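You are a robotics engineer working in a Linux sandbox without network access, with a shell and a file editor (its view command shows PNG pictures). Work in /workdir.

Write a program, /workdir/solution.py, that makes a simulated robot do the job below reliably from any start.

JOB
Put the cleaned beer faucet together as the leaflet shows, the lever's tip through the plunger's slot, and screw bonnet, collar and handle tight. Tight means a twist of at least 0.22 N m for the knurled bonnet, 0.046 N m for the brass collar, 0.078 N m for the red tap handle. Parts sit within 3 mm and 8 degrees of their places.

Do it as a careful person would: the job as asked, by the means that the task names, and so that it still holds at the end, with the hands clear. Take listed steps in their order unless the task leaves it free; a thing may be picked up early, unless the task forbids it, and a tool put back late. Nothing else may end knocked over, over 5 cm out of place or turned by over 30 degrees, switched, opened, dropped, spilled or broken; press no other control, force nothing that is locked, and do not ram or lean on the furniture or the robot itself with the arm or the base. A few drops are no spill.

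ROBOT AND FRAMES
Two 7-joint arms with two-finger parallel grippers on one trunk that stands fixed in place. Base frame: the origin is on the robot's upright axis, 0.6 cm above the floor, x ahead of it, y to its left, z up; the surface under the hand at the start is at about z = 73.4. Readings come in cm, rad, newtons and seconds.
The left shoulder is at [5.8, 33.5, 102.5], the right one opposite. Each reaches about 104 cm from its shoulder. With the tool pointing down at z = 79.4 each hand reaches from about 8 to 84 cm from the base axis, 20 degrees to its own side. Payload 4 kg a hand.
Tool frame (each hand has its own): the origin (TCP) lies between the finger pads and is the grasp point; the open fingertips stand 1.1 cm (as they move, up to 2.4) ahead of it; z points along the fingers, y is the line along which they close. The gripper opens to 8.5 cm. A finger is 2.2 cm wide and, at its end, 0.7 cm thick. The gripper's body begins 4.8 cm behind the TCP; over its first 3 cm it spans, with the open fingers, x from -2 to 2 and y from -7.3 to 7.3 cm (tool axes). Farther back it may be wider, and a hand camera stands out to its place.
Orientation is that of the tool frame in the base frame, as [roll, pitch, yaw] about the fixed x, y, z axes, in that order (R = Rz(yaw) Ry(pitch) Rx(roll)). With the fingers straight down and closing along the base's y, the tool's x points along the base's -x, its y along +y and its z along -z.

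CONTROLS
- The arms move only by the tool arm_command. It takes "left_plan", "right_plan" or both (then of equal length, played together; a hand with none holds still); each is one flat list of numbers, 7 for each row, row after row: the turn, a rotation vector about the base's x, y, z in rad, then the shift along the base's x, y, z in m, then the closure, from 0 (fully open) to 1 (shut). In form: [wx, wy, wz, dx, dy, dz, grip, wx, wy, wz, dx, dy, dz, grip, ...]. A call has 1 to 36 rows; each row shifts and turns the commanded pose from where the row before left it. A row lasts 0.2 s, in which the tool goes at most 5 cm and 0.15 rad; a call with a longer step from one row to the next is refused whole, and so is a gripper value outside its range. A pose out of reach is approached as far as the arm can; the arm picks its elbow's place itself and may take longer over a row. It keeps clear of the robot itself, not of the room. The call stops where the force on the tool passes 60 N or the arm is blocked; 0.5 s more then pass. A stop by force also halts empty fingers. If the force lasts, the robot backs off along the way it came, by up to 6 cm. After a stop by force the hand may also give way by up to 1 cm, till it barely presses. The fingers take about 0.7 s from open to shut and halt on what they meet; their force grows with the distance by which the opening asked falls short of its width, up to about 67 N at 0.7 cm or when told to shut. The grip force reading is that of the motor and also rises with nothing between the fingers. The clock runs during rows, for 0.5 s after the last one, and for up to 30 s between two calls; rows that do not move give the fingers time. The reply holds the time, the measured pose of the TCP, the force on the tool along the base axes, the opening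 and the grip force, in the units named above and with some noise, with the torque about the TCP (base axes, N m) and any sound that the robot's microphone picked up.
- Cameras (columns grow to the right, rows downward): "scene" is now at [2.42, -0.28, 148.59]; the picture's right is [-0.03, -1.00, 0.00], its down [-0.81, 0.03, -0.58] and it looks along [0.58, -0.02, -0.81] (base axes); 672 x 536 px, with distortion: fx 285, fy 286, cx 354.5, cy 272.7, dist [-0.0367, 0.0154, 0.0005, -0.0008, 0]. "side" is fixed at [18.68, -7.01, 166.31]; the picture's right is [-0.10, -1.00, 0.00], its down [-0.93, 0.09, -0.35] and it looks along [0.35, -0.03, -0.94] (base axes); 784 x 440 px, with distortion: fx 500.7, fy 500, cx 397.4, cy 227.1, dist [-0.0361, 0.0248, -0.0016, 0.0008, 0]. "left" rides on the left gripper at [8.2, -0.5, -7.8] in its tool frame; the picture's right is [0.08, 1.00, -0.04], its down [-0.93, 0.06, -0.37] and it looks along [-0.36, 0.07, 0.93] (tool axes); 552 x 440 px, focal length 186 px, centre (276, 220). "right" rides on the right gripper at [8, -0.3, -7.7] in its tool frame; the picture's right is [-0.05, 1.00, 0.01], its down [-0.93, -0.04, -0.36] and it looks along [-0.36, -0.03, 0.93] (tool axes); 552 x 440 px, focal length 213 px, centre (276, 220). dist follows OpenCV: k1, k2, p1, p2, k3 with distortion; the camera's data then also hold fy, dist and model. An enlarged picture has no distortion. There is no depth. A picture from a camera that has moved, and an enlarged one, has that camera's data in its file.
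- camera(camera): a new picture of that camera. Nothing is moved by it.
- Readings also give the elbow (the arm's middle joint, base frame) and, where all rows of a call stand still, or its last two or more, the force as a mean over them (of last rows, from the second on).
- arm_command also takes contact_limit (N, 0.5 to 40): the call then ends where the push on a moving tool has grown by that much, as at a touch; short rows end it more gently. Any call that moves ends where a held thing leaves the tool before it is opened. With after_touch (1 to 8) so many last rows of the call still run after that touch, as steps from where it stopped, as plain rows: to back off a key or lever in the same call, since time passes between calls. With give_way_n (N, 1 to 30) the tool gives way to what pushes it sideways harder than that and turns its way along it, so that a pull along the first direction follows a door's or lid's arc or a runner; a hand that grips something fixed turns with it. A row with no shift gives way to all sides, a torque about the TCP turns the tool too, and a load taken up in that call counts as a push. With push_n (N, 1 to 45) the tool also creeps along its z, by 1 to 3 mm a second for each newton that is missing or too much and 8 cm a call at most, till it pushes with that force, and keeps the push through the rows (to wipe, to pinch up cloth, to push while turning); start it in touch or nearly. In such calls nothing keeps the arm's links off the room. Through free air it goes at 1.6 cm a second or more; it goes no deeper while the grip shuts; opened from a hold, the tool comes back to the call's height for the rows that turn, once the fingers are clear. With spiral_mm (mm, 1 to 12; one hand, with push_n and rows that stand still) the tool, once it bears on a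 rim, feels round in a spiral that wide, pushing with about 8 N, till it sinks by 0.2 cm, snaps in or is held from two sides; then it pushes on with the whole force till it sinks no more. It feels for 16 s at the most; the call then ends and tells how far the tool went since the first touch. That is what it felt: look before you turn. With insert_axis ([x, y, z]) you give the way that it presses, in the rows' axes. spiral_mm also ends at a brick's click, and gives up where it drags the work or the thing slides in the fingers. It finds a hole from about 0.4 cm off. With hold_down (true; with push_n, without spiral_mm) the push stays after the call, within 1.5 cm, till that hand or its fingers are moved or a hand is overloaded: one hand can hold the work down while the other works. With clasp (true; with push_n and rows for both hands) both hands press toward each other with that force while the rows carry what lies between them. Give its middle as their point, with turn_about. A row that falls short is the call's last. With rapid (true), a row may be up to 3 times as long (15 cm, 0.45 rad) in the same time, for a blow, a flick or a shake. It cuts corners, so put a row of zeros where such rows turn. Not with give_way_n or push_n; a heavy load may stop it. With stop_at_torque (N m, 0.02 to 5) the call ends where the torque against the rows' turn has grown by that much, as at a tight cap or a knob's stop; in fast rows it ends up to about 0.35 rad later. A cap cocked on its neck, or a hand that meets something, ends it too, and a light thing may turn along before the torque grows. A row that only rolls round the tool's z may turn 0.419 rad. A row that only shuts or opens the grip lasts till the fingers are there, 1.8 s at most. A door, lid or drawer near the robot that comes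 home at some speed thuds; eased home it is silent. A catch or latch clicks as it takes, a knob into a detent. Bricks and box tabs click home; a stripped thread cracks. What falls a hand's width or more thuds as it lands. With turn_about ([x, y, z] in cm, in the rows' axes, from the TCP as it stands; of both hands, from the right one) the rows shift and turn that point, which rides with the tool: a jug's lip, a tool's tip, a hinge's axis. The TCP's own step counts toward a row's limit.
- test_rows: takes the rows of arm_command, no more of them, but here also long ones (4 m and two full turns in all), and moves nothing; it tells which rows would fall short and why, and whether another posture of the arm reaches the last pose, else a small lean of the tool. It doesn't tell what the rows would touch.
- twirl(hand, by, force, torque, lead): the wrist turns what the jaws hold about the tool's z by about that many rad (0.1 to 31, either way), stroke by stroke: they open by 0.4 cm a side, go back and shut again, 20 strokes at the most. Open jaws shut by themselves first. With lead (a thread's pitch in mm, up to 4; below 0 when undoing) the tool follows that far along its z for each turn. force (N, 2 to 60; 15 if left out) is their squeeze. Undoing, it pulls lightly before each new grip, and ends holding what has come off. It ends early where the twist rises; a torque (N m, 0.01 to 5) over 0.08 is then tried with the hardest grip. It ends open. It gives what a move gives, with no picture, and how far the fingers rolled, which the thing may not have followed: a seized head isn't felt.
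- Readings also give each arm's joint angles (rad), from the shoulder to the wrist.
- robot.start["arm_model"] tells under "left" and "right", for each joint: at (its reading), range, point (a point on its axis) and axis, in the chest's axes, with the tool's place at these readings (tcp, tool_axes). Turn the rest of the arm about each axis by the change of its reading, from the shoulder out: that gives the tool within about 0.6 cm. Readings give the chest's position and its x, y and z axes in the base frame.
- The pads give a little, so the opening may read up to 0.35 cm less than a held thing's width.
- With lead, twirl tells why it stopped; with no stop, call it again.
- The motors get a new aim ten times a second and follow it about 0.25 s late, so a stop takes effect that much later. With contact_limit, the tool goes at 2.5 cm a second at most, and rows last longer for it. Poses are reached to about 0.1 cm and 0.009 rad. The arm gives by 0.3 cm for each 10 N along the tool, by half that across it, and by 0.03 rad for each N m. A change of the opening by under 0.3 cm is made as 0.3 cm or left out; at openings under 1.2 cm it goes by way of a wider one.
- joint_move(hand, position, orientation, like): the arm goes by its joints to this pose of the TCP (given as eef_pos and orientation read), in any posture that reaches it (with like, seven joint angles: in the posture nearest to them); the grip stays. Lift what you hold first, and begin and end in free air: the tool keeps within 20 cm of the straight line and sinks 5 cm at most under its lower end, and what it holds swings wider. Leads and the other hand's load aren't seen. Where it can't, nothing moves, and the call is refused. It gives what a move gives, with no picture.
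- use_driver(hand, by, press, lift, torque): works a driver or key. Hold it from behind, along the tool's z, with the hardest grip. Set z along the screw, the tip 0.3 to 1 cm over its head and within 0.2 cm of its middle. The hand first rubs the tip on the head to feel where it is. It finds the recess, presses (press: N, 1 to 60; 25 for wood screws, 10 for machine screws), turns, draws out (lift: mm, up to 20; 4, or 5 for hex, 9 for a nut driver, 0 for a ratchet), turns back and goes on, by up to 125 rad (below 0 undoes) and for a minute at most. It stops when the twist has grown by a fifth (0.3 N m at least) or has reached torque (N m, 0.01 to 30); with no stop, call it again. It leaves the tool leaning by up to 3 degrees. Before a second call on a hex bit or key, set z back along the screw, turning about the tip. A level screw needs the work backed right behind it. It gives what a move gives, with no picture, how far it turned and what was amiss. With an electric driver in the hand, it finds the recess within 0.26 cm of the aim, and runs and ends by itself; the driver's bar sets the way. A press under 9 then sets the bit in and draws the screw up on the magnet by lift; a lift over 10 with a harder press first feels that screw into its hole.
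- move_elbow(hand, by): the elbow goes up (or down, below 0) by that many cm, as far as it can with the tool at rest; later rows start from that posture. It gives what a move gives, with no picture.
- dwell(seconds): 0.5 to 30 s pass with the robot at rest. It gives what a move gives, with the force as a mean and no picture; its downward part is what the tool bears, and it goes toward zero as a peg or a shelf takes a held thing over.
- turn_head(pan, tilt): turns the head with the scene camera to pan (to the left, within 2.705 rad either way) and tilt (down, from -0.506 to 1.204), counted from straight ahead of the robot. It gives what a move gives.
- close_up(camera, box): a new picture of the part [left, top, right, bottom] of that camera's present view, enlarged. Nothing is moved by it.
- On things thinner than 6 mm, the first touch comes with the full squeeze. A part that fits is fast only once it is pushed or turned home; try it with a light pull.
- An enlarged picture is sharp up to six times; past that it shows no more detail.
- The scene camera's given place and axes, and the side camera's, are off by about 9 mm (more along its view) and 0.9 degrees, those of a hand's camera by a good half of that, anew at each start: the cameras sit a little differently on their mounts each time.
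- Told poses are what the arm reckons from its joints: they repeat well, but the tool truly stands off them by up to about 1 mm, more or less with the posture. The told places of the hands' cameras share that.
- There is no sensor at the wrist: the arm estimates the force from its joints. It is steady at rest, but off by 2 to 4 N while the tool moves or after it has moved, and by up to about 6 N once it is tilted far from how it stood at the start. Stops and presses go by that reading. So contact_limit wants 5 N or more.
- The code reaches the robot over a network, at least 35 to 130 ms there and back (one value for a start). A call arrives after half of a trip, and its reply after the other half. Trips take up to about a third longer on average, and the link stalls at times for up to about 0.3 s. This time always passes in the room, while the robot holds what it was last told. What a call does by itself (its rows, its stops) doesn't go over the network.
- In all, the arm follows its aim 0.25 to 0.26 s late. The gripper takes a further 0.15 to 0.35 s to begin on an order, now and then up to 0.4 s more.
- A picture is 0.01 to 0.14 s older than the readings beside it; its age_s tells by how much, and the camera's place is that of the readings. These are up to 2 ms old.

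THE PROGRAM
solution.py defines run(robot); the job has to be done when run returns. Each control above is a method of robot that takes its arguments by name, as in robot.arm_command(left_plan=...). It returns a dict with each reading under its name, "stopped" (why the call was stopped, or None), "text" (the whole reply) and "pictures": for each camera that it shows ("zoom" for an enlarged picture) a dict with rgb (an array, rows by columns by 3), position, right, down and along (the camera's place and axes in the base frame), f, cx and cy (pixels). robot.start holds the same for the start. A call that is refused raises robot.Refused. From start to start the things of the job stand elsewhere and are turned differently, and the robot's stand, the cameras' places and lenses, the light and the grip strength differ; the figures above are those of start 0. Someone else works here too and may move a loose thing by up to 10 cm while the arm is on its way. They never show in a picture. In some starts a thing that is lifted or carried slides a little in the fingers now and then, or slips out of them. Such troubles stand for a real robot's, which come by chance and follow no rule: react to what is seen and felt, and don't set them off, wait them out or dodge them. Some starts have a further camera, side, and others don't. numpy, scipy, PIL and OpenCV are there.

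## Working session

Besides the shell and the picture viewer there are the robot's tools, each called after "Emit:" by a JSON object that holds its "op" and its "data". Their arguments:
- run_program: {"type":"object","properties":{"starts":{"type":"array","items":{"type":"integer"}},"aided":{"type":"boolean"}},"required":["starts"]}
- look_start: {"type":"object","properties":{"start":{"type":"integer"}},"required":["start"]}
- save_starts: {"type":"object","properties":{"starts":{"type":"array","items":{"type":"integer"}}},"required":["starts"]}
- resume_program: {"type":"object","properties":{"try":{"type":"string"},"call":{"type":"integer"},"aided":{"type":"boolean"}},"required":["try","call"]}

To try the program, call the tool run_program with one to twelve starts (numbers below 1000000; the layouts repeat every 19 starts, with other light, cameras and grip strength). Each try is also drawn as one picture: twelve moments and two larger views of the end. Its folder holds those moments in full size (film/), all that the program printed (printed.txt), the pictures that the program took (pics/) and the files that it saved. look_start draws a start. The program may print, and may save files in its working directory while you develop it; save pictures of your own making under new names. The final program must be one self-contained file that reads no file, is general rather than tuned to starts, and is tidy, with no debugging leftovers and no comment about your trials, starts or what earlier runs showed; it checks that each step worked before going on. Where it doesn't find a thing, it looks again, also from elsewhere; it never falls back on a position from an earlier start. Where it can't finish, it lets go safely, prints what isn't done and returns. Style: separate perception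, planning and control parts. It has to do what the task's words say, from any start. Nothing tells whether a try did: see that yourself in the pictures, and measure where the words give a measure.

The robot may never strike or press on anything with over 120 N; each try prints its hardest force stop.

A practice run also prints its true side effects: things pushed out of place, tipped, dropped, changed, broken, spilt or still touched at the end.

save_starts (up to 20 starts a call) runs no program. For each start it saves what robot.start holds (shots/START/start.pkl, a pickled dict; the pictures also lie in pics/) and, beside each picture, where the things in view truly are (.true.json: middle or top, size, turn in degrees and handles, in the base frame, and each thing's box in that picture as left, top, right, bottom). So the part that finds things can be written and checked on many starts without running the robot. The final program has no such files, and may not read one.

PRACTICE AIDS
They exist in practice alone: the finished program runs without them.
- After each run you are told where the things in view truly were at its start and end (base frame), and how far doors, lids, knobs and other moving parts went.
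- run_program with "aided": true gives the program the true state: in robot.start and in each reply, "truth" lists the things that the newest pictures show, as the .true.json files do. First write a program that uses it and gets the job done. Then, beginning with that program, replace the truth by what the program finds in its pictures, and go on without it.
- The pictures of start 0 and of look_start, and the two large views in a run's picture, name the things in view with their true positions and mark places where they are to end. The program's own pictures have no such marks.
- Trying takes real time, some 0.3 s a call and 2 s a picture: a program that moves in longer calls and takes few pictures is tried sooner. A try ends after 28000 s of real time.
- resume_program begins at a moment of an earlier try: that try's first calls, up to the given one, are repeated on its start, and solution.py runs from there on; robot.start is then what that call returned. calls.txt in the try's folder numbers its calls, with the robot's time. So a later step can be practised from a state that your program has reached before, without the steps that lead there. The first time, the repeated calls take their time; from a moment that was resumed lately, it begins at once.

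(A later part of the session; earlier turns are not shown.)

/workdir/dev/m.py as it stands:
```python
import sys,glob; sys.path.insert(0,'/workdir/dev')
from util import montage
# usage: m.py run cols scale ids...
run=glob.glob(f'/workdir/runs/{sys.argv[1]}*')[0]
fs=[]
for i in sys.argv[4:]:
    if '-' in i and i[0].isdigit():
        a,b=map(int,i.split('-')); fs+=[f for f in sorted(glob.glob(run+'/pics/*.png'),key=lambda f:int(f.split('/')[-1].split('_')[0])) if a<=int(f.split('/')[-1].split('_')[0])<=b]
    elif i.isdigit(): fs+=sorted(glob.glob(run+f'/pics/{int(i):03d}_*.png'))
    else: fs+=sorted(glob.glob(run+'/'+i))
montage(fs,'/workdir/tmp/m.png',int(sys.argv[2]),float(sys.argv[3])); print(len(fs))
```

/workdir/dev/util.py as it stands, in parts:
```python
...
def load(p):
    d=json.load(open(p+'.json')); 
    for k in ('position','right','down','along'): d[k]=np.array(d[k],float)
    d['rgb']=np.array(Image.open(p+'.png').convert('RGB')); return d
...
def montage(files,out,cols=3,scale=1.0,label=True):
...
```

View /workdir/tmp/m.png

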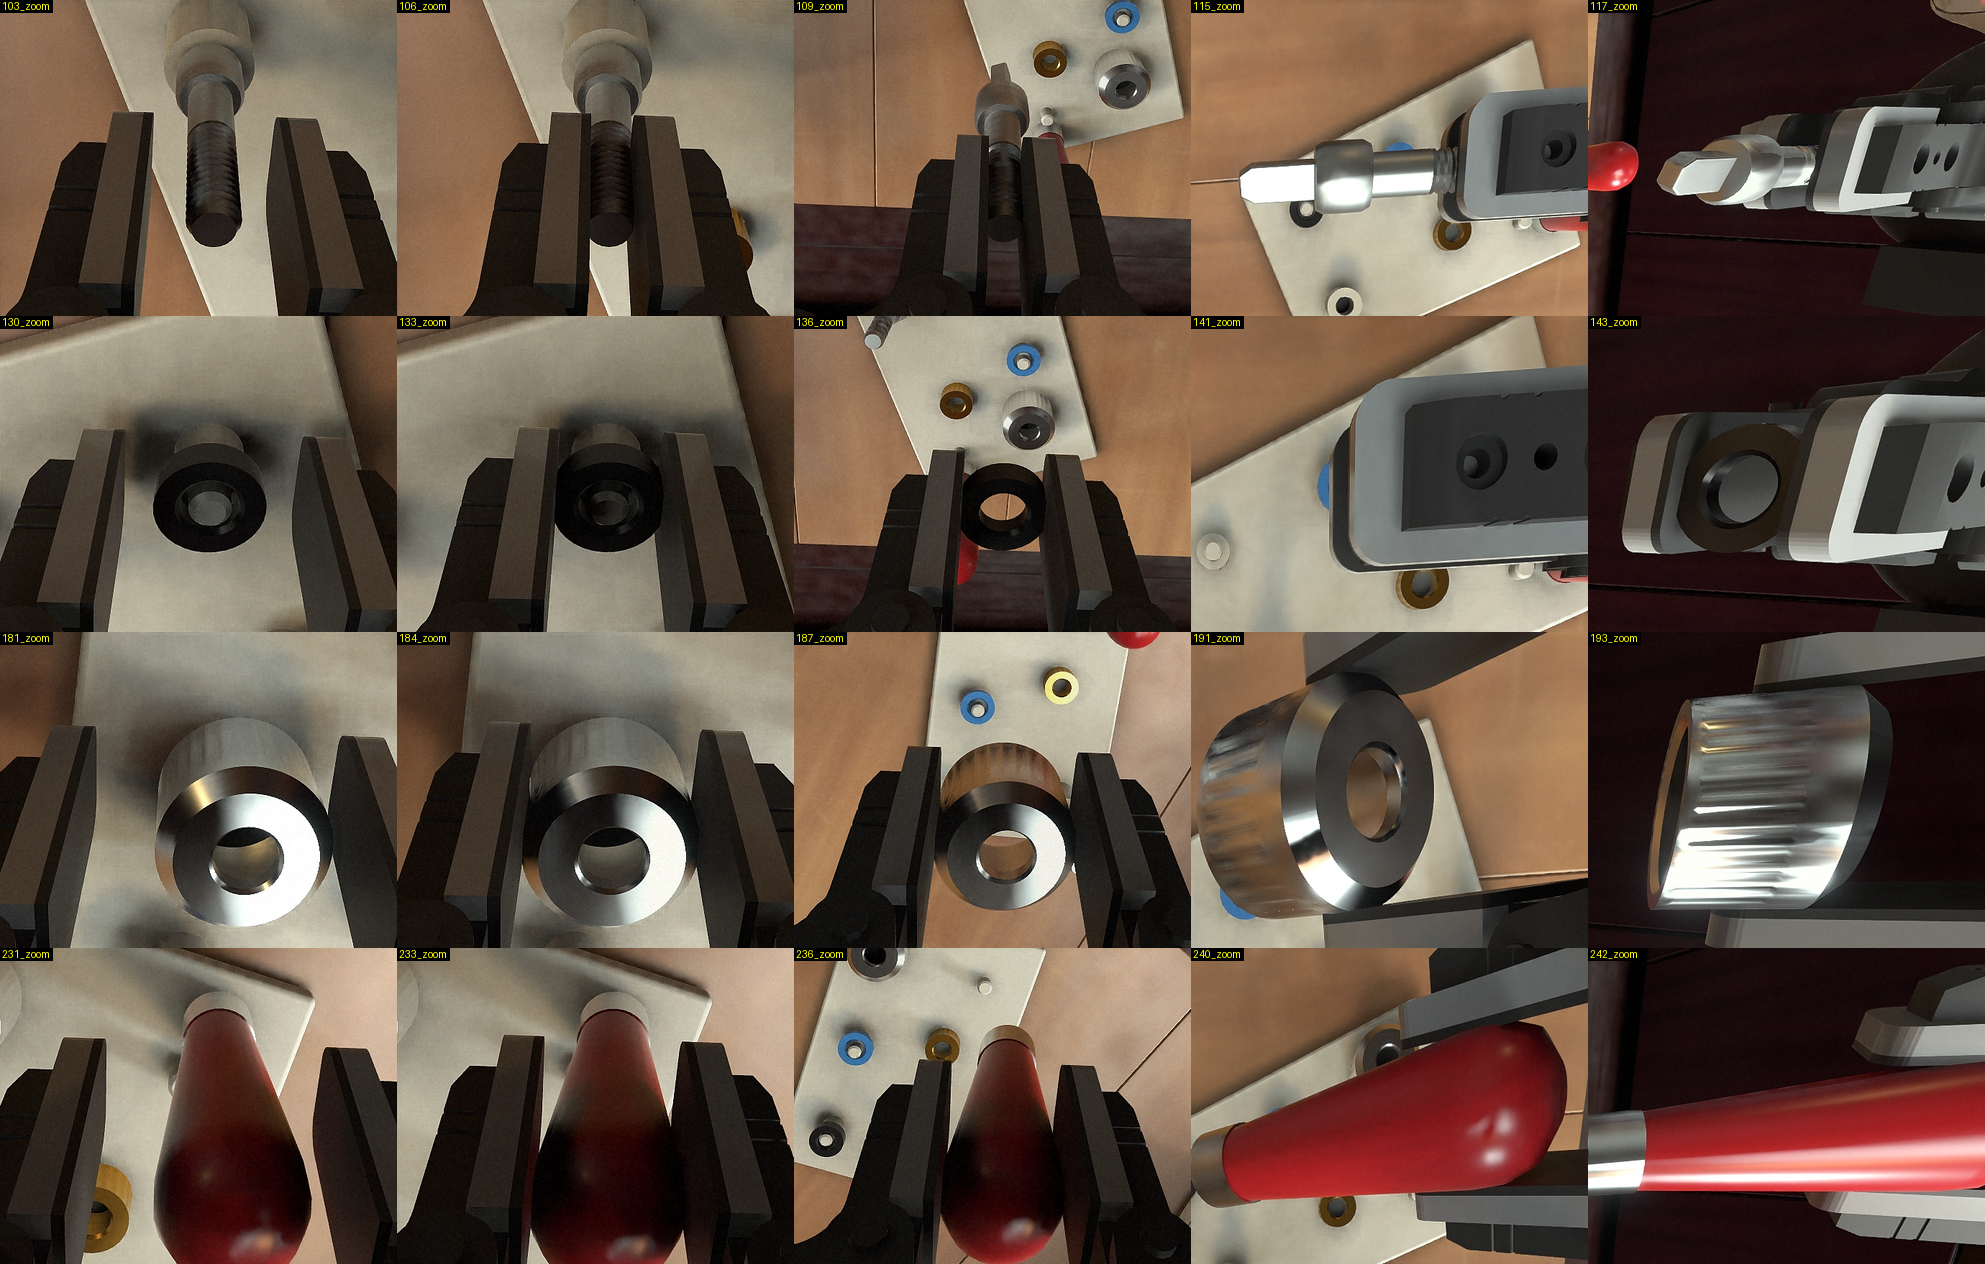

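```bash
cd /workdir; mkdir -p src; cat > src/a_head.py <<'EOF'
"""Assemble the beer faucet: plunger, lever, two washers, bonnet, collar, handle.

Lengths are in cm and angles in rad, in the robot's base frame unless said otherwise.
"""
import cv2
import numpy as np
from scipy import ndimage
from scipy.spatial.transform import Rotation

X, Y, Z = np.eye(3)
DOWN = np.diag([-1.0, 1.0, -1.0])


def unit(v):
    v = np.asarray(v, float)
    return v / np.maximum(np.linalg.norm(v, axis=-1, keepdims=True), 1e-12)


def turn(vector):
    return Rotation.from_rotvec(vector).as_matrix()


def turn_vector(matrix):
    return Rotation.from_matrix(matrix).as_rotvec()


def turn_between(a, b):
    """The least turn that takes direction a into direction b."""
    return turn(unit(np.cross(a, b)) * angle_between(a, b))


def angle_between(a, b):
    return float(np.arctan2(np.linalg.norm(np.cross(a, b)), np.dot(a, b)))


def heading(v):
    return float(np.arctan2(v[1], v[0]))


def wrapped(angle, period=2 * np.pi):
    return (angle + period / 2) % period - period / 2


def level(v):
    return np.asarray(v, float) * [1, 1, 0]


def length(v):
    return float(np.linalg.norm(v))


EOF
cat > src/b_solids.py <<'EOF'
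# ======================================================================================
# Shapes
# ======================================================================================

class Turned:
    """A solid of revolution about z; the profile (r, z) runs anticlockwise round its section."""

    CELL = 0.01
    CREASE = np.cos(np.radians(19))

    def __init__(self, profile, origin=(0, 0, 0), axes=np.eye(3), drawn=True):
        self.profile = np.array(profile, float)
        self.origin, self.axes, self.drawn = np.array(origin, float), np.array(axes), drawn
        self.sides = np.roll(self.profile, -1, axis=0) - self.profile
        self.normals = unit(self.sides[:, ::-1] * [1, -1])
        self.bottom, top = self.profile[:, 1].min(), self.profile[:, 1].max()
        self.middle = Z * (self.bottom + top) / 2
        self.radius = np.hypot(self.profile[:, 0].max(), (top - self.bottom) / 2)
        cells = np.round((self.profile - [0, self.bottom]) / self.CELL).astype(np.int32) + [0, 2]
        section = np.zeros(cells.max(axis=0)[::-1] + 3, np.uint8)
        cv2.fillPoly(section, [cells.astype(np.int32)], 1)
        self.section = cv2.erode(section, np.ones((3, 3), np.uint8), iterations=2) > 0

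    def contains(self, points):
        column = np.hypot(points[..., 0], points[..., 1]) / self.CELL + 0.5
        row = (points[..., 2] - self.bottom) / self.CELL + 2.5
        rows, columns = self.section.shape
        return self.section[np.clip(row, 0, rows - 1).astype(int),
                            np.minimum(column, columns - 1).astype(int)]

    def edges(self, eye, spacing):
        """Points and tangents of the creases and contours that face the eye."""
        points, tangents = [np.zeros((0, 3))], [np.zeros((0, 3))]
        away, bearing = max(np.hypot(eye[0], eye[1]), 1e-6), heading(eye)
        for i, (r, z) in enumerate(self.profile):
            before, after, side = self.normals[i - 1], self.normals[i], self.sides[i]
            if r > 0:
                around = np.linspace(0, 2 * np.pi, int(2 * np.pi * r / spacing) + 6, False)
                sight = np.c_[away * np.cos(around - bearing) - r, np.full_like(around, eye[2] - z)]
                first, second = sight @ before > 0, sight @ after > 0
                around = around[first | second if before @ after < self.CREASE else first ^ second]
                cos, sin = np.cos(around), np.sin(around)
                points.append(np.c_[r * cos, r * sin, np.full_like(cos, z)])
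                tangents.append(np.c_[-sin, cos, np.zeros_like(cos)])
            if abs(after[0]) > 0.05 and 2 * r + side[0] > 0:
                cosine = (r + after[1] * (z - eye[2]) / after[0]) / away
                count = int(length(side) / spacing + 0.5)
                if abs(cosine) < 1 and count:
                    share = (np.arange(count)[:, None] + 0.5) / count
                    for angle in bearing + np.arccos(cosine) * np.array([-1, 1]):
                        out = np.array([np.cos(angle), np.sin(angle), 0])
                        run = out * side[0] + Z * side[1]
                        points.append(out * r + Z * z + share * run)
                        tangents.append(np.tile(unit(run), (count, 1)))
        return np.vstack(points), np.vstack(tangents)


class Block:
    """A box between two corners; its low end (in z) may taper by a share of its x and y."""

    def __init__(self, low, high, taper=(0, 0), drawn=True):
        low, high = np.minimum(low, high), np.maximum(low, high)
        self.origin, self.axes, self.drawn = (low + high) / 2, np.eye(3), drawn
        self.half, self.taper = (high - low) / 2, np.array([*taper, 0.0])
        self.middle, self.radius = np.zeros(3), length(self.half)

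    def _half_at(self, z):
        return self.half * (1 - self.taper * (0.5 - 0.5 * np.asarray(z)[..., None] / self.half[2]))

    def contains(self, points):
        return (np.abs(points) < self._half_at(points[..., 2]) - 0.012).all(axis=-1)

    def edges(self, eye, spacing):
        points, tangents = [], []
        for along in range(3):
            for signs in ((1, 1), (1, -1), (-1, 1), (-1, -1)):
                ends = np.array([np.insert(signs, along, end) for end in (-1, 1)], float)
                start, end = ends * self._half_at(ends[:, 2] * self.half[2])
                count = max(1, int(length(end - start) / spacing))
                points.append(start + (np.arange(count)[:, None] + 0.5) / count * (end - start))
                tangents.append(np.tile(unit(end - start), (count, 1)))
        return np.vstack(points), np.vstack(tangents)


class Body:
    """A thing made of solids, with its place, its axes and its size relative to the drawing."""

    def __init__(self, solids, position, axes=np.eye(3), scale=1.0):
        self.solids, self.scale = solids, scale
        self.position, self.axes = np.array(position, float), np.array(axes, float)
        self.support = 0.0

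    @property
    def axis(self):
        return self.axes[:, 2]

    def at(self, local):
        return self.position + self.scale * np.asarray(local, float) @ self.axes.T

    def local(self, points):
        return (points - self.position) @ self.axes / self.scale

    def moved(self, shift=(0, 0, 0), spin=(0, 0, 0), growth=0.0):
        return Body(self.solids, self.position + shift, turn(spin) @ self.axes,
                    self.scale * (1 + growth))

    def hides(self, points, eye):
        """Which of the points the body hides from the eye."""
        hidden = np.zeros(len(points), bool)
        points, eye = self.local(points), self.local(eye)
        for solid in self.solids:
            starts = (points - solid.origin) @ solid.axes
            rays = unit(eye - points) @ solid.axes
            nearest = ((solid.middle - starts) * rays).sum(axis=1)
            chord = solid.radius ** 2 - ((solid.middle - starts) ** 2).sum(axis=1) + nearest ** 2
            chord = np.sqrt(np.maximum(chord, 0))
            near, far = np.maximum(nearest - chord, 0.02), nearest + chord
            open_ = np.flatnonzero((far > near) & ~hidden)
            steps = near[open_, None] + (far - near)[open_, None] * np.linspace(0, 1, 36) ** 1.6
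            probes = starts[open_, None] + steps[..., None] * rays[open_, None]
            hidden[open_] = solid.contains(probes).any(axis=1)
        return hidden

    def outline(self, eye, spacing, screens=()):
        """The edges seen from the eye, as points and tangents in the body's own frame."""
        points, tangents = [], []
        for solid in self.solids:
            if solid.drawn:
                p, t = solid.edges((self.local(eye) - solid.origin) @ solid.axes, spacing)
                points.append(solid.origin + p @ solid.axes.T)
                tangents.append(t @ solid.axes.T)
        points, tangents = np.vstack(points), np.vstack(tangents)
        for body in (self, *screens):
            seen = ~body.hides(self.at(points), eye)
            points, tangents = points[seen], tangents[seen]
        return points, tangents


EOF
cat > src/d_view.py <<'EOF'
# ======================================================================================
# Perception: pictures and outline fitting
# ======================================================================================

class Mount:
    """How a camera truly sits against its told pose: a shift and a turn in its own axes."""

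    def __init__(self):
        self.error = np.zeros(6)


class View:
    """One picture together with its camera."""

    def __init__(self, picture, mount):
        self.rgb, self.mount = np.asarray(picture["rgb"], np.uint8), mount
        self.f, self.centre = picture["f"], np.array([picture["cx"], picture["cy"]]) - 0.5
        self.size = np.array(self.rgb.shape[1::-1])
        self.told_position = np.array(picture["position"], float)
        axes = np.column_stack([picture[name] for name in ("right", "down", "along")])
        self.told_axes = Rotation.from_matrix(axes).as_matrix()
        self.tone = cv2.GaussianBlur(np.sqrt(self.rgb.astype(np.float32) + 10), (0, 0), 0.8)
        steps = np.linalg.norm(self.tone[::3, 2::3] - self.tone[::3, :-2:3], axis=2) / 2
        self.grain = max(float(np.median(steps)), 0.02)

    def pose(self, error=None):
        error = self.mount.error if error is None else error
        return self.told_position + self.told_axes @ error[:3], self.told_axes @ turn(error[3:])

    @property
    def eye(self):
        return self.pose()[0]

    def project(self, points, error=None):
        eye, axes = self.pose(error)
        seen = (points - eye) @ axes
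        return self.centre + self.f * seen[..., :2] / np.maximum(seen[..., 2:], 1e-3)

    def ray(self, pixels):
        offsets = (np.asarray(pixels, float) - self.centre) / self.f
        return unit(np.insert(offsets, 2, 1.0, axis=-1) @ self.pose()[1].T)

    def on_level(self, pixels, height):
        rays, eye = self.ray(pixels), self.eye
        return eye + rays * (height - eye[2]) / rays[..., 2:]

    def shows(self, pixels, margin=3):
        return ((pixels > margin) & (pixels < self.size - 1 - margin)).all(axis=-1)

    def pixel_size(self, point):
        eye, axes = self.pose()
        return max((point - eye) @ axes[:, 2], 1.0) / self.f

    def sample(self, image, pixels):
        return cv2.remap(image, pixels.astype(np.float32), None, cv2.INTER_LINEAR,
                         borderMode=cv2.BORDER_REPLICATE)


class Trace:
    """A body's outline laid over a view, with the picture's edge strength across each point."""

    def __init__(self, body, view, reach, screens=(), gap=5.0):
        self.body, self.view, self.reach = body, view, reach
        local, tangents = body.outline(view.eye, gap * view.pixel_size(body.position), screens)
        pixels = view.project(body.at(local))
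        along = view.project(body.at(local + 0.01 * tangents)) - pixels
        shortening = np.linalg.norm(along, axis=1) * view.pixel_size(body.position) / 0.01
        keep = view.shows(pixels) & (shortening > 0.2)
        self.local, self.pixels, along = local[keep], pixels[keep], unit(along[keep])
        self.normals = along[:, ::-1] * [1, -1]
        self.offsets = np.arange(-reach, reach + 1.0)
        self.strength = np.zeros((len(self.local), len(self.offsets)))
        if len(self.local):
            across = np.arange(-reach - 1, reach + 2.0)[:, None] * self.normals[:, None]
            lines = [view.sample(view.tone, (self.pixels + k * along)[:, None] + across)
                     for k in (-2, -1, 0, 1, 2)]
            mean = np.mean(lines, axis=0)
            slope = np.linalg.norm(mean[:, 2:] - mean[:, :-2], axis=2) / 2
            stray = np.linalg.norm(lines[4] + lines[3] - lines[1] - lines[0], axis=2)[:, 1:-1] / 6
            self.strength = np.maximum(slope - stray, 0) / view.grain

    def nearest_edges(self, spread):
        """For each point, the offset in pixels of the likeliest edge, and a weight for it."""
        s = self.strength
        peaks = (s[:, 1:-1] >= s[:, :-2]) & (s[:, 1:-1] > s[:, 2:]) & (s[:, 1:-1] > 1.5)
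        trust = peaks * s[:, 1:-1] ** 2 / (s[:, 1:-1] ** 2 + 16)
        rank = trust * s[:, 1:-1] ** 0.25 * np.exp(-0.5 * (self.offsets[1:-1] / spread) ** 2)
        rows, best = np.arange(len(s)), rank.argmax(axis=1)
        left, middle, right = (s[rows, best + k] for k in range(3))
        fraction = 0.5 * (right - left) / np.maximum(2 * middle - left - right, 1e-6)
        return self.offsets[best + 1] + np.clip(fraction, -0.5, 0.5), trust[rows, best]


EOF
cat > dev/fitlib.py <<'EOF'
import sys,pickle; sys.path.insert(0,'/workdir/dev')
import glob
for _f in sorted(glob.glob('/workdir/src/[a-z]_*.py')): exec(compile(open(_f).read(),_f,'exec'))
from util import montage, load
np.set_printoptions(precision=3, suppress=True, linewidth=200)
def overlay(view,bodies,screens=(),k=1,gap=4.0,crop=None):
    im=cv2.resize(view.rgb,None,fx=k,fy=k,interpolation=cv2.INTER_CUBIC)
    allp=[]
    for b in bodies:
        t=Trace(b,view,4,[x for x in list(bodies)+list(screens) if x is not b],gap)
        if not len(t.local): continue
        o,w=t.nearest_edges(2)
        for p,oo,ww in zip(t.pixels,o,w):
            q=(p+.5)*k-.5; allp.append(q)
            im[int(round(q[1])),int(round(q[0]))]=(0,255,0) if abs(oo)<1.2 and ww>.2 else (255,0,255)
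            if k>1: cv2.circle(im,(int(round(q[0]*16)),int(round(q[1]*16))),12,(0,255,0) if abs(oo)<1.2 and ww>.2 else (255,0,255),-1,cv2.LINE_AA,4)
    if crop and allp:
        allp=np.array(allp); a=np.maximum(allp.min(0)-crop,0).astype(int); b=(allp.max(0)+crop).astype(int); im=im[a[1]:b[1],a[0]:b[0]]
    return im
def genfit(make,x0,sig,spreads=(8,5,3,2,1.5,1.5),verbose=True):
    """make(x)-> list of (body,view,error,screens). Slow generic fit, shape may depend on x."""
    from scipy.spatial import cKDTree
    x=np.array(x0,float); sig=np.array(sig,float)
    for sp in spreads:
        items=make(x); tr=[]
        for b,v,e,sc in items:
            v.mount.error=e; t=Trace(b,v,int(2*sp+2),sc); tr.append((t,)+t.nearest_edges(sp))
        J=[]
        for i in range(len(x)):
            h=sig[i]*1e-3; x2=x.copy(); x2[i]+=h; col=[]
            for (b,v,e,sc),(t,o,w),(b0,_,e0,_) in zip(make(x2),tr,items):
                loc=t.local
                if b.solids is not b0.solids and len(loc):
                    v.mount.error=e0
                    if not hasattr(t,'idx'):
                        t.eye=b0.local(v.eye); t.sp=5*v.pixel_size(b0.position)
                        t.raw=[s.origin+s.edges((t.eye-s.origin)@s.axes,t.sp)[0]@s.axes.T for s in b0.solids if s.drawn]
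                        t.idx=cKDTree(np.vstack(t.raw)).query(loc)[1]
                    raw=[]
                    for s,s0,r0 in zip([s for s in b.solids if s.drawn],[s for s in b0.solids if s.drawn],t.raw):
                        same=np.array_equal(s.origin,s0.origin) and (np.array_equal(s.profile,s0.profile) if hasattr(s,'profile') else np.array_equal(s.half,s0.half) and np.array_equal(s.taper,s0.taper))
                        r=r0 if same else s.origin+s.edges((t.eye-s.origin)@s.axes,t.sp)[0]@s.axes.T
                        raw.append(r if r.shape==r0.shape and np.abs(r-r0).max(initial=0)<50*h else r0)
                    loc=np.vstack(raw)[t.idx]
                col.append(((v.project(b.at(loc),e)-t.pixels)*t.normals).sum(1)/1e-3)
            J.append(np.concatenate(col))
        J=np.array(J).T; o=np.concatenate([a[1] for a in tr]); w=np.concatenate([a[2] for a in tr])
        d=np.zeros(len(x)); z=(x-x0)/sig
        for it in range(8):
            r=o-J@d; ww=w/(1+(r/(sp*.4))**2)**2*.1
            H=J.T@(J*ww[:,None])+np.eye(len(x)); d=np.linalg.solve(H,J.T@(ww*o)-z)
        x=x+d*sig; r=o-J@d
        if verbose: print(sp,'n',len(o),'inl',round(float((w*(abs(r)<1.2)).mean()),3),'rms',round(float(np.sqrt((ww*r*r).sum()/ww.sum())),3))
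    for b,v,e,sc in make(x): v.mount.error=e
    return x,np.sqrt(np.diag(np.linalg.inv(H)))*sig
EOF
cat > dev/cal1.py <<'EOF'
from fitlib import *
from scipy.optimize import least_squares
LOG=pickle.load(open('/workdir/runs/005_start0/log_cal.pkl','rb'))
out={}
for side in ('left','right'):
    m=Mount(); V=[View(l['pic'],m) for l in LOG if l['side']==side and l['tag']=='rings']
    obs=[]
    for v in V:
        rgb=v.rgb.astype(int); mask=((rgb[...,2]-rgb[...,0])>0.2*rgb[...,2]+8).astype(np.uint8)
        mask=cv2.morphologyEx(mask,cv2.MORPH_OPEN,np.ones((3,3)))
        cs,_=cv2.findContours(mask,cv2.RETR_EXTERNAL,cv2.CHAIN_APPROX_NONE)
        p=v.project(np.array([46.8,10.1,75.3]))
        c=min([c for c in cs if cv2.contourArea(c)>800],key=lambda c:np.linalg.norm(c[:,0].mean(0)-p))
        obs.append(cv2.fitEllipse(c)[0])
    obs=np.array(obs)
    f=lambda x: np.r_[np.concatenate([v.project(x[6:],x[:6])-o for v,o in zip(V,obs)]),x[:3]/.4,x[3:6]/.01]
    s=least_squares(f,np.r_[np.zeros(6),46.8,10.1,75.3]); print(side,s.x[:3],np.degrees(s.x[3:6]),s.x[6:]); print(s.fun[:-6].reshape(-1,2).T)
    out[side]=s.x
pickle.dump(out,open('/workdir/tmp/cal0.pkl','wb'))
for l in LOG:
    if l['tag']=='finger': print(l['side'],l['w'],l['p'],l['pic']['f'],l['pic']['cx'],l['pic']['cy'])
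EOF
cd dev; python3 cal1.py; cd ..; python3 dev/m.py 005 3 1.1 5 6 12 54 55 61
```

```text
left [-0.18   0.202  0.789] [-0.414 -0.253  0.31 ] [46.795 10.114 75.301]
[[-0.474 -0.019 -0.091  0.059 -0.332  0.214 -0.18   0.003  0.328  0.141 -0.497  0.297  0.267  0.266]
 [ 0.272  0.588 -0.551 -0.366 -0.266  0.005 -0.135  0.262  0.207 -0.912  1.131 -0.279 -0.34   0.382]]
right [ 0.082  0.386 -0.634] [ 0.708 -0.277  0.075] [46.869 10.078 75.268]
[[ 0.788 -0.722 -1.073  0.605 -1.495  1.311  0.702 -0.972  0.612 -0.913 -0.836  0.285  1.384  0.285]
 [ 0.173  0.858 -0.34   0.949  0.253 -1.352  1.354  1.126 -0.022 -2.132 -0.477  1.364 -0.771 -1.229]]
left 8.53 [46.07 -6.02 79.97] 930.5 732.0 -146.5
left 8.53 [46.07 -6.02 79.97] 930.5 -82.0 -174.0
left 5.03 [46.07 -6.02 79.97] 930.5 568.0 -152.0
left 5.03 [46.07 -6.02 79.97] 930.5 67.5 -169.0
left 2.04 [46.07 -6.02 79.97] 930.5 313.0 -161.0
right 8.53 [ 45.98 -22.02  80.02] 1067.0 658.5 -217.5
right 8.53 [ 45.98 -22.02  80.02] 1067.0 -298.0 -191.0
right 5.03 [ 45.98 -22.02  80.02] 1067.0 479.0 -212.5
right 5.03 [ 45.98 -22.02  80.02] 1067.0 -110.0 -196.5
right 2.04 [ 45.98 -22.02  80.02] 1067.0 187.0 -204.5
6
```

View /workdir/tmp/m.png

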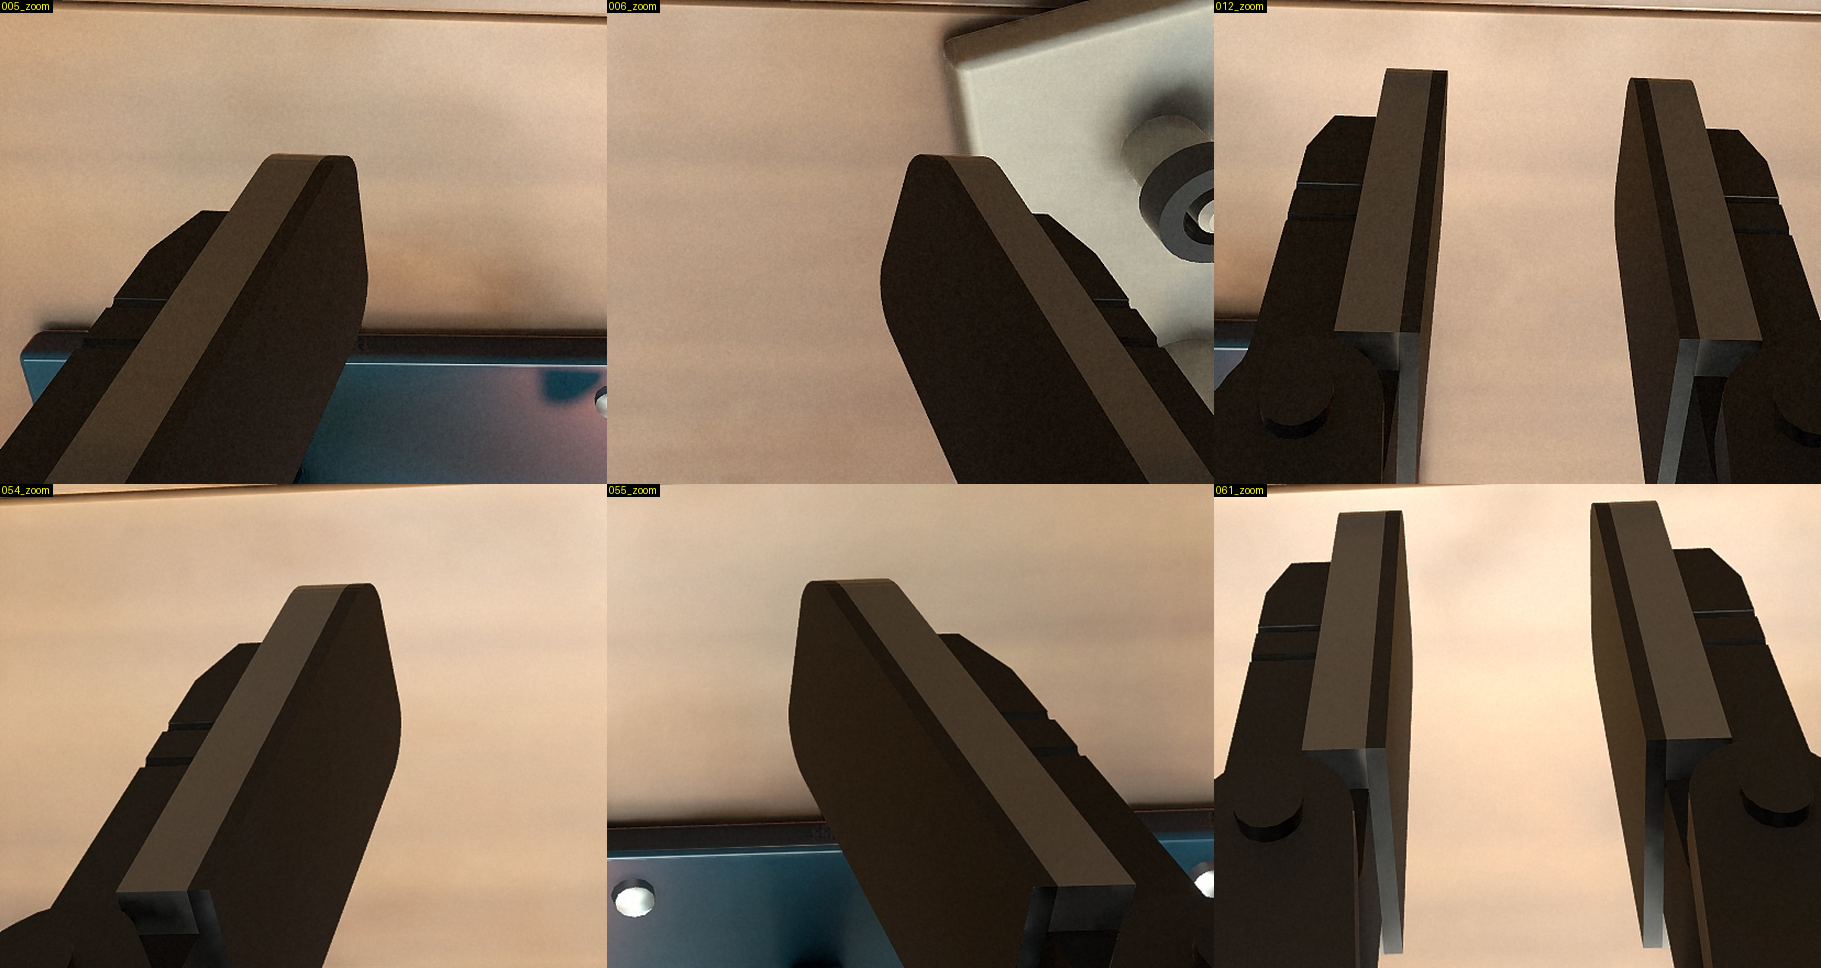

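```bash
cd /workdir; python3 - <<'EOF'
import re
s=open('src/b_solids.py').read()
a=s.index('class Block:'); b=s.index('class Body:')
s=s[:a]+'''class Hull:
    """The convex solid spanned by some corners."""

    def __init__(self, corners, drawn=True):
        self.corners, self.drawn = np.array(corners, float), drawn
        self.origin, self.axes = np.zeros(3), np.eye(3)
        self.middle = (self.corners.min(axis=0) + self.corners.max(axis=0)) / 2
        self.radius = np.linalg.norm(self.corners - self.middle, axis=1).max()
        hull = ConvexHull(self.corners)
        self.planes = np.unique(hull.equations.round(5), axis=0)
        self.ridges = {}
        for face, (corners, others) in enumerate(zip(hull.simplices, hull.neighbors)):
            for k, other in enumerate(others):
                first, second = hull.equations[face, :3], hull.equations[other, :3]
                if first @ second < 0.9999:
                    self.ridges[tuple(sorted(np.delete(corners, k)))] = first, second

    def contains(self, points):
        return (points @ self.planes[:, :3].T + self.planes[:, 3] < -0.012).all(axis=-1)

    def edges(self, eye, spacing):
        """Points and tangents of the creases and contours that face the eye."""
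        points, tangents = [np.zeros((0, 3))], [np.zeros((0, 3))]
        for ends in sorted(self.ridges):
            (start, end), (first, second) = self.corners[list(ends)], self.ridges[ends]
            facing = int(first @ (eye - start) > 0) + int(second @ (eye - start) > 0)
            if facing == 1 or (facing == 2 and first @ second < CREASE):
                count = max(1, int(length(end - start) / spacing))
                points.append(start + (np.arange(count)[:, None] + 0.5) / count * (end - start))
                tangents.append(np.tile(unit(end - start), (count, 1)))
        return np.vstack(points), np.vstack(tangents)


def block(xs, ys, zs, drawn=True):
    return Hull([(x, y, z) for x in xs for y in ys for z in zs], drawn)


'''+s[b:]
s=s.replace("    CREASE = np.cos(np.radians(19))\n","").replace("self.CREASE","CREASE").replace("\nclass Turned:","\nCREASE = np.cos(np.radians(19))\n\n\nclass Turned:")
open('src/b_solids.py','w').write(s)
s=open('src/a_head.py').read().replace("from scipy.spatial.transform","from scipy.spatial import ConvexHull\nfrom scipy.spatial.transform");open('src/a_head.py','w').write(s)
s=open('dev/fitlib.py').read().replace("np.array_equal(s.half,s0.half) and np.array_equal(s.taper,s0.taper)","np.array_equal(s.corners,s0.corners)");open('dev/fitlib.py','w').write(s)
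EOF
cat > dev/cal2.py <<'EOF'
from fitlib import *
from functools import lru_cache
LOG=pickle.load(open('/workdir/runs/005_start0/log_cal.pkl','rb')); C=pickle.load(open('/workdir/tmp/cal0.pkl','rb'))
@lru_cache(200)
def pads(w,tip0,half,thick,ln,rc,dy,w0,lean):
    tip=tip0-5.715+np.sqrt(5.715**2-((w-w0)/2)**2)
    a=np.linspace(0,np.pi/2,7)
    side=[(half,-ln)]+[(half-rc+rc*np.cos(t),-rc+rc*np.sin(t)) for t in a]
    return [Hull([(sx*x,sy*(w/2+dy+y+lean*(z+2)),tip+z) for x,z in side for sx in(1,-1) for y in (0,thick)]) for sy in (1,-1)]
@lru_cache(200)
def ring(ro,ri,h): return [Turned([(ri,0),(ro,0),(ro,h),(ri,h)])]
ims=[];out={}
for side in ('left','right'):
    m=Mount(); LL=[l for l in LOG if l['side']==side]
    for l in LL: l['v']=View(l['pic'],m)
    # told mount
    Rm=Rotation.from_matrix([l['R'].T@l['v'].told_axes for l in LL]).mean().as_matrix(); tm=np.mean([l['R'].T@(l['v'].told_position-l['p']) for l in LL],0)
    print(side,tm,np.std([l['R'].T@(l['v'].told_position-l['p']) for l in LL],0))
    def make(x):
        return [(Body(ring(*x[12:15]),x[6:9]),l['v'],x[:6],()) for l in LL if l['tag']=='rings']+[(Body(ring(*x[15:18]),x[9:12]),l['v'],x[:6],()) for l in LL if l['tag']=='rings']
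    x0=np.r_[C[side][:6],C[side][6:]-[0,0,.15],48.8,5.1,75.12,.93,.55,.3,.93,.55,.5]
    x,s=genfit(make,x0,[.5]*3+[.02]*3+[.3]*6+[.1]*6,spreads=(4,2,1.5,1.5))
    print(x[:3],np.degrees(x[3:6]),x[6:],'\n',s[:3],np.degrees(s[3:6])); e=x[:6]; out[side]=dict(e=e,Rm=Rm,tm=tm)
    def tool(l): R=l['v'].told_axes@Rm.T; return l['v'].told_position-R@tm,R
    F=[l for l in LL if l['tag']=='finger']
    make2=lambda x:[(Body(pads(l['w'],*x[:8]),*tool(l)),l['v'],e+x[8:],()) for l in F]
    x,s=genfit(make2,np.r_[2.4,1.1,.75,3.75,.4,0,1.06,0,np.zeros(6)],[.1]*6+[.3,.01]+[1e-4]*3+[1e-6]*3,spreads=(10,6,4,2,1.5,1.5))
    print(x[:8],s[:8])
    x2,s=genfit(make2,x,[1e-4,1e-4,.1,1e-4,.1,.1,.3,.01]+[.5]*3+[.02]*3,spreads=(4,2,1.5,1.5))
    print(x2[:8],x2[8:11],np.degrees(x2[11:]),s[8:11],np.degrees(s[11:]))
    for i in (0,1,4):
        b,v,ee,_=make2(x)[i]; m.error=ee; ims.append(overlay(v,[b]))
montage(ims,'/workdir/tmp/m.png',3,1.1); pickle.dump(out,open('/workdir/tmp/cal1.pkl','wb'))
EOF
cd dev; time python3 cal2.py
```

```text
left [ 8.246 -0.534 -7.847] [0.014 0.014 0.011]
4 n 3778 inl 0.758 rms 0.548
2 n 3839 inl 0.798 rms 0.343
1.5 n 3840 inl 0.803 rms 0.281
1.5 n 3843 inl 0.804 rms 0.281
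[-0.17   0.207  0.742] [-0.391 -0.284  0.334] [46.794 10.115 75.141 48.788  5.126 75.138  0.941  0.581  0.284  0.941  0.581  0.503] 
 [0.023 0.028 0.019] [0.075 0.06  0.045]
10 n 1667 inl 0.444 rms 1.327
6 n 1651 inl 0.554 rms 1.063
4 n 1648 inl 0.541 rms 0.753
2 n 1659 inl 0.51 rms 0.384
1.5 n 1663 inl 0.515 rms 0.272
1.5 n 1663 inl 0.515 rms 0.271
[ 2.428  1.125  0.659  3.713  0.441 -0.014  1.178  0.002] [0.022 0.008 0.004 0.02  0.028 0.002 0.04  0.001]
4 n 1663 inl 0.762 rms 0.434
2 n 1639 inl 0.758 rms 0.267
1.5 n 1639 inl 0.76 rms 0.209
1.5 n 1645 inl 0.76 rms 0.209
[ 2.428  1.125  0.658  3.713  0.475 -0.004  1.201 -0.001] [-0.028 -0.027  0.023] [-0.214  0.105  0.031] [0.012 0.023 0.016] [0.157 0.057 0.045]
right [ 7.934 -0.344 -7.738] [0.019 0.015 0.015]
4 n 4046 inl 0.646 rms 0.773
2 n 4070 inl 0.686 rms 0.467
1.5 n 4107 inl 0.699 rms 0.368
1.5 n 4125 inl 0.692 rms 0.361
[ 0.089  0.49  -0.772] [ 0.906 -0.327  0.112] [46.864 10.086 75.145 48.853  5.077 75.143  0.943  0.581  0.303  0.941  0.578  0.495] 
 [0.026 0.031 0.02 ] [0.079 0.066 0.038]
10 n 2020 inl 0.697 rms 0.922
6 n 1948 inl 0.718 rms 0.674
4 n 1949 inl 0.711 rms 0.509
2 n 1950 inl 0.693 rms 0.312
1.5 n 1952 inl 0.694 rms 0.256
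1.5 n 1953 inl 0.692 rms 0.254
[ 2.374  1.07   0.659  3.737  0.467 -0.013  1.242  0.001] [0.017 0.005 0.003 0.014 0.024 0.002 0.025 0.001]
4 n 1953 inl 0.795 rms 0.392
2 n 1952 inl 0.794 rms 0.253
1.5 n 1953 inl 0.792 rms 0.207
1.5 n 1953 inl 0.792 rms 0.206
[ 2.374  1.07   0.66   3.737  0.484 -0.009  1.193 -0.   ] [ 0.026 -0.041 -0.023] [-0.162 -0.061  0.234] [0.011 0.021 0.015] [0.129 0.049 0.036]
real	0m5.101s
user	0m5.734s
sys	0m0.212s
```

View /workdir/tmp/m.png

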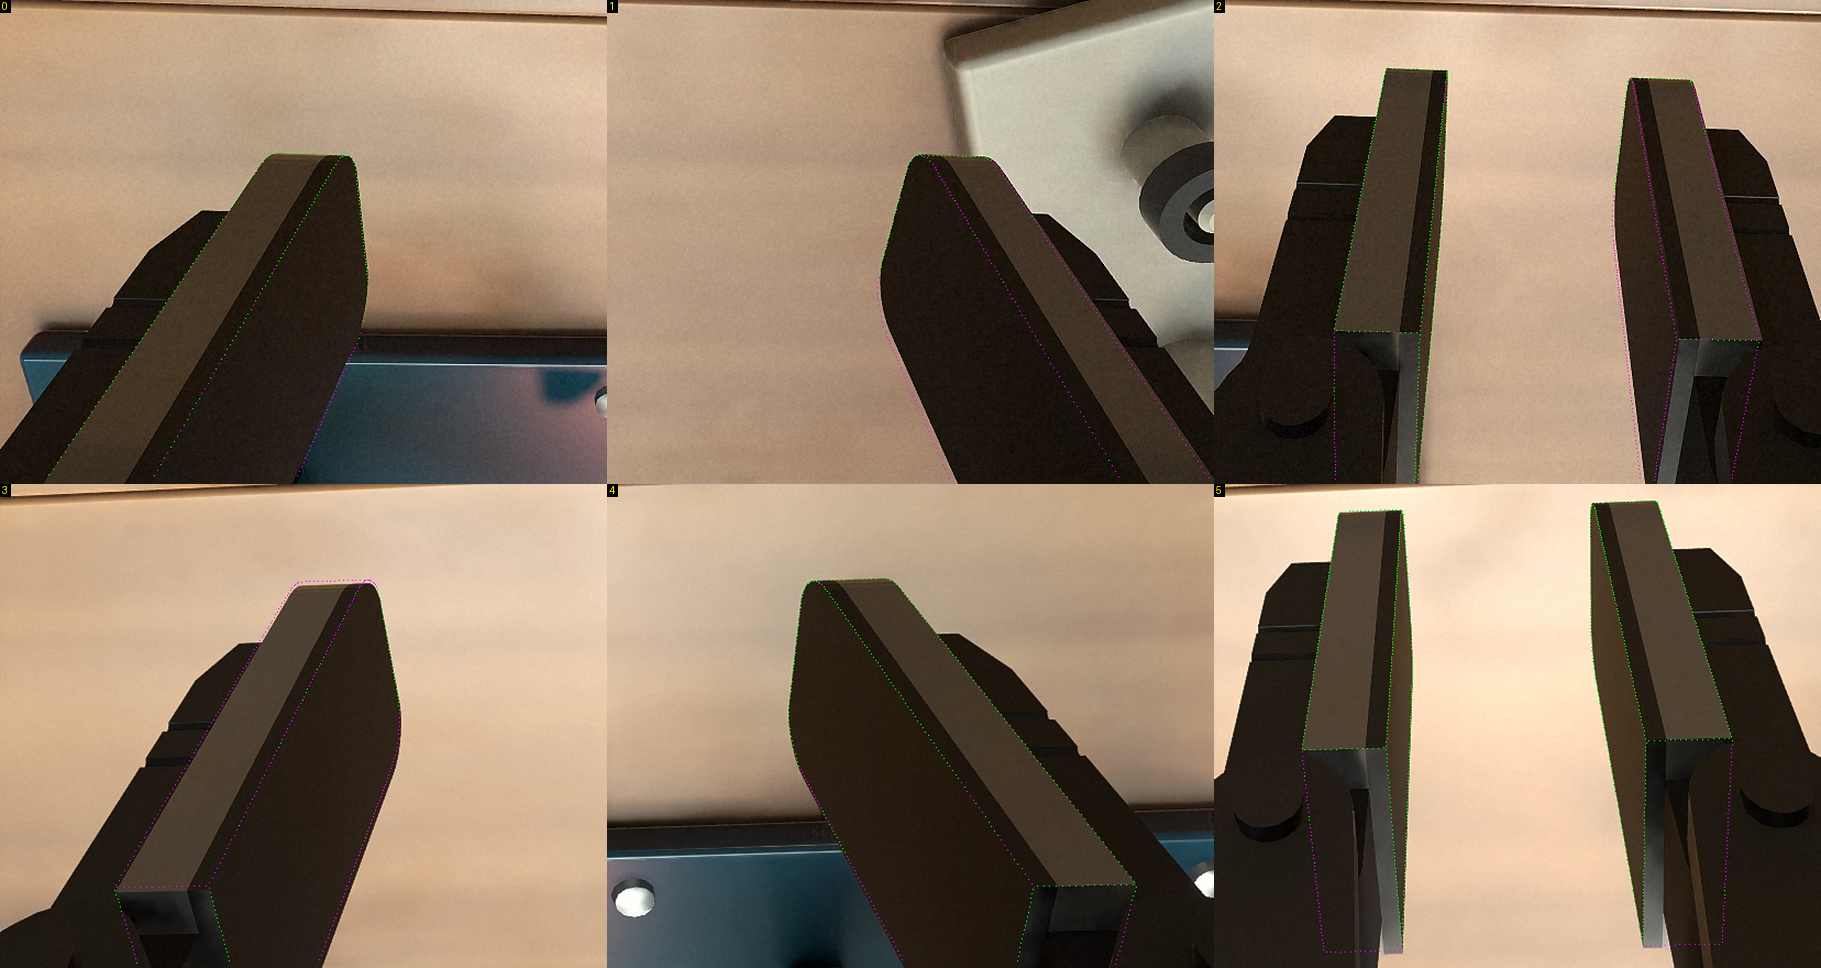

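```bash
cd /workdir; cat > dev/cal3.py <<'EOF'
exec(open('cal2.py').read().split("ims=[];out")[0])
C1=pickle.load(open('/workdir/tmp/cal1.pkl','rb'))
M={s:Mount() for s in C1}
for l in LOG: l['v']=View(l['pic'],M[l['side']])
def tool(l): c=C1[l['side']]; R=l['v'].told_axes@c['Rm'].T; return l['v'].told_position-R@c['tm'],R
F=[l for l in LOG if l['tag']=='finger']
E=lambda x,s: x[8:14] if s=='left' else x[14:20]
make=lambda x:[(Body(pads(l['w'],*x[:8]),*tool(l)),l['v'],E(x,l['side']),()) for l in F]
x,s=genfit(make,np.r_[2.4,1.1,.66,3.73,.48,0,1.2,0,C1['left']['e'],C1['right']['e']],[1e-4,1e-4,.1,.1,.1,.1,.3,1e-5]+([.5]*3+[.02]*3)*2,spreads=(6,4,2,1.5,1.5))
print(x[:8],s[:8])
for side in M:
    e=E(x,side); print(side,e[:3],np.degrees(e[3:]),E(s,side)[:3],np.degrees(E(s,side)[3:])); C1[side]['e']=e; M[side].error=e
    V=[l['v'] for l in LOG if l['tag']=='rings' and l['side']==side]
    for sel in ([0,1],[2,3],[0,1,2,3,4],[0,12],list(range(14))):
        mk=lambda y:[(Body(ring(.941,.58,.298),y[:3],scale=y[3]),V[i],e,()) for i in sel]
        y,_=genfit(mk,[46.8,10.1,75.14,1],[.3]*3+[.05],verbose=False); print(sel,y)
    o=[]
    for v in V:
        mk=lambda y:[(Body(ring(.941,.58,.298),[*y[:2],75.14]),v,e,())]
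        o.append(genfit(mk,[46.8,10.1],[.3]*2,verbose=False)[0])
    print(np.array(o).T)
pickle.dump(C1,open('/workdir/tmp/cal2.pkl','wb'))
EOF
cd dev; time python3 cal3.py
```

```text
6 n 3583 inl 0.829 rms 0.318
4 n 3583 inl 0.841 rms 0.235
2 n 3583 inl 0.841 rms 0.184
1.5 n 3583 inl 0.841 rms 0.168
1.5 n 3583 inl 0.841 rms 0.168
[ 2.4    1.1    0.658  3.742  0.496 -0.005  1.182  0.   ] [0.    0.    0.002 0.009 0.014 0.002 0.017 0.   ]
left [-0.193  0.247  0.717] [-0.452 -0.205  0.384] [0.01  0.02  0.016] [0.121 0.047 0.038]
[0, 1] [46.838 10.125 75.151  1.   ]
[2, 3] [46.85  10.135 75.18   0.999]
[0, 1, 2, 3, 4] [46.842 10.13  75.156  1.001]
[0, 12] [46.796 10.105 75.276  0.996]
[0, 1, 2, 3, 4, 5, 6, 7, 8, 9, 10, 11, 12, 13] [46.841 10.12  75.176  1.   ]
[[46.843 46.837 46.848 46.868 46.859 46.865 46.853 46.849 46.873 46.849 46.814 46.802 46.802 46.836]
 [10.131 10.123 10.128 10.158 10.138 10.132 10.142 10.115 10.125 10.068 10.099 10.063 10.061 10.119]]
right [ 0.114  0.409 -0.796] [ 0.715 -0.391  0.348] [0.01  0.019 0.016] [0.102 0.045 0.032]
[0, 1] [46.855 10.121 75.188  1.001]
[2, 3] [46.878 10.072 75.221  1.001]
[0, 1, 2, 3, 4] [46.853 10.117 75.181  1.001]
[0, 12] [46.869 10.058 75.173  1.   ]
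[0, 1, 2, 3, 4, 5, 6, 7, 8, 9, 10, 11, 12, 13] [46.879 10.087 75.172  0.997]
[[46.881 46.852 46.843 46.894 46.867 46.919 46.851 46.873 46.892 46.919 46.889 46.883 46.84  46.868]
 [10.063 10.129 10.102 10.109 10.116 10.04  10.088 10.096 10.07  10.063 10.078 10.113 10.131 10.063]]
real	0m2.336s
user	0m2.876s
sys	0m0.158s
```

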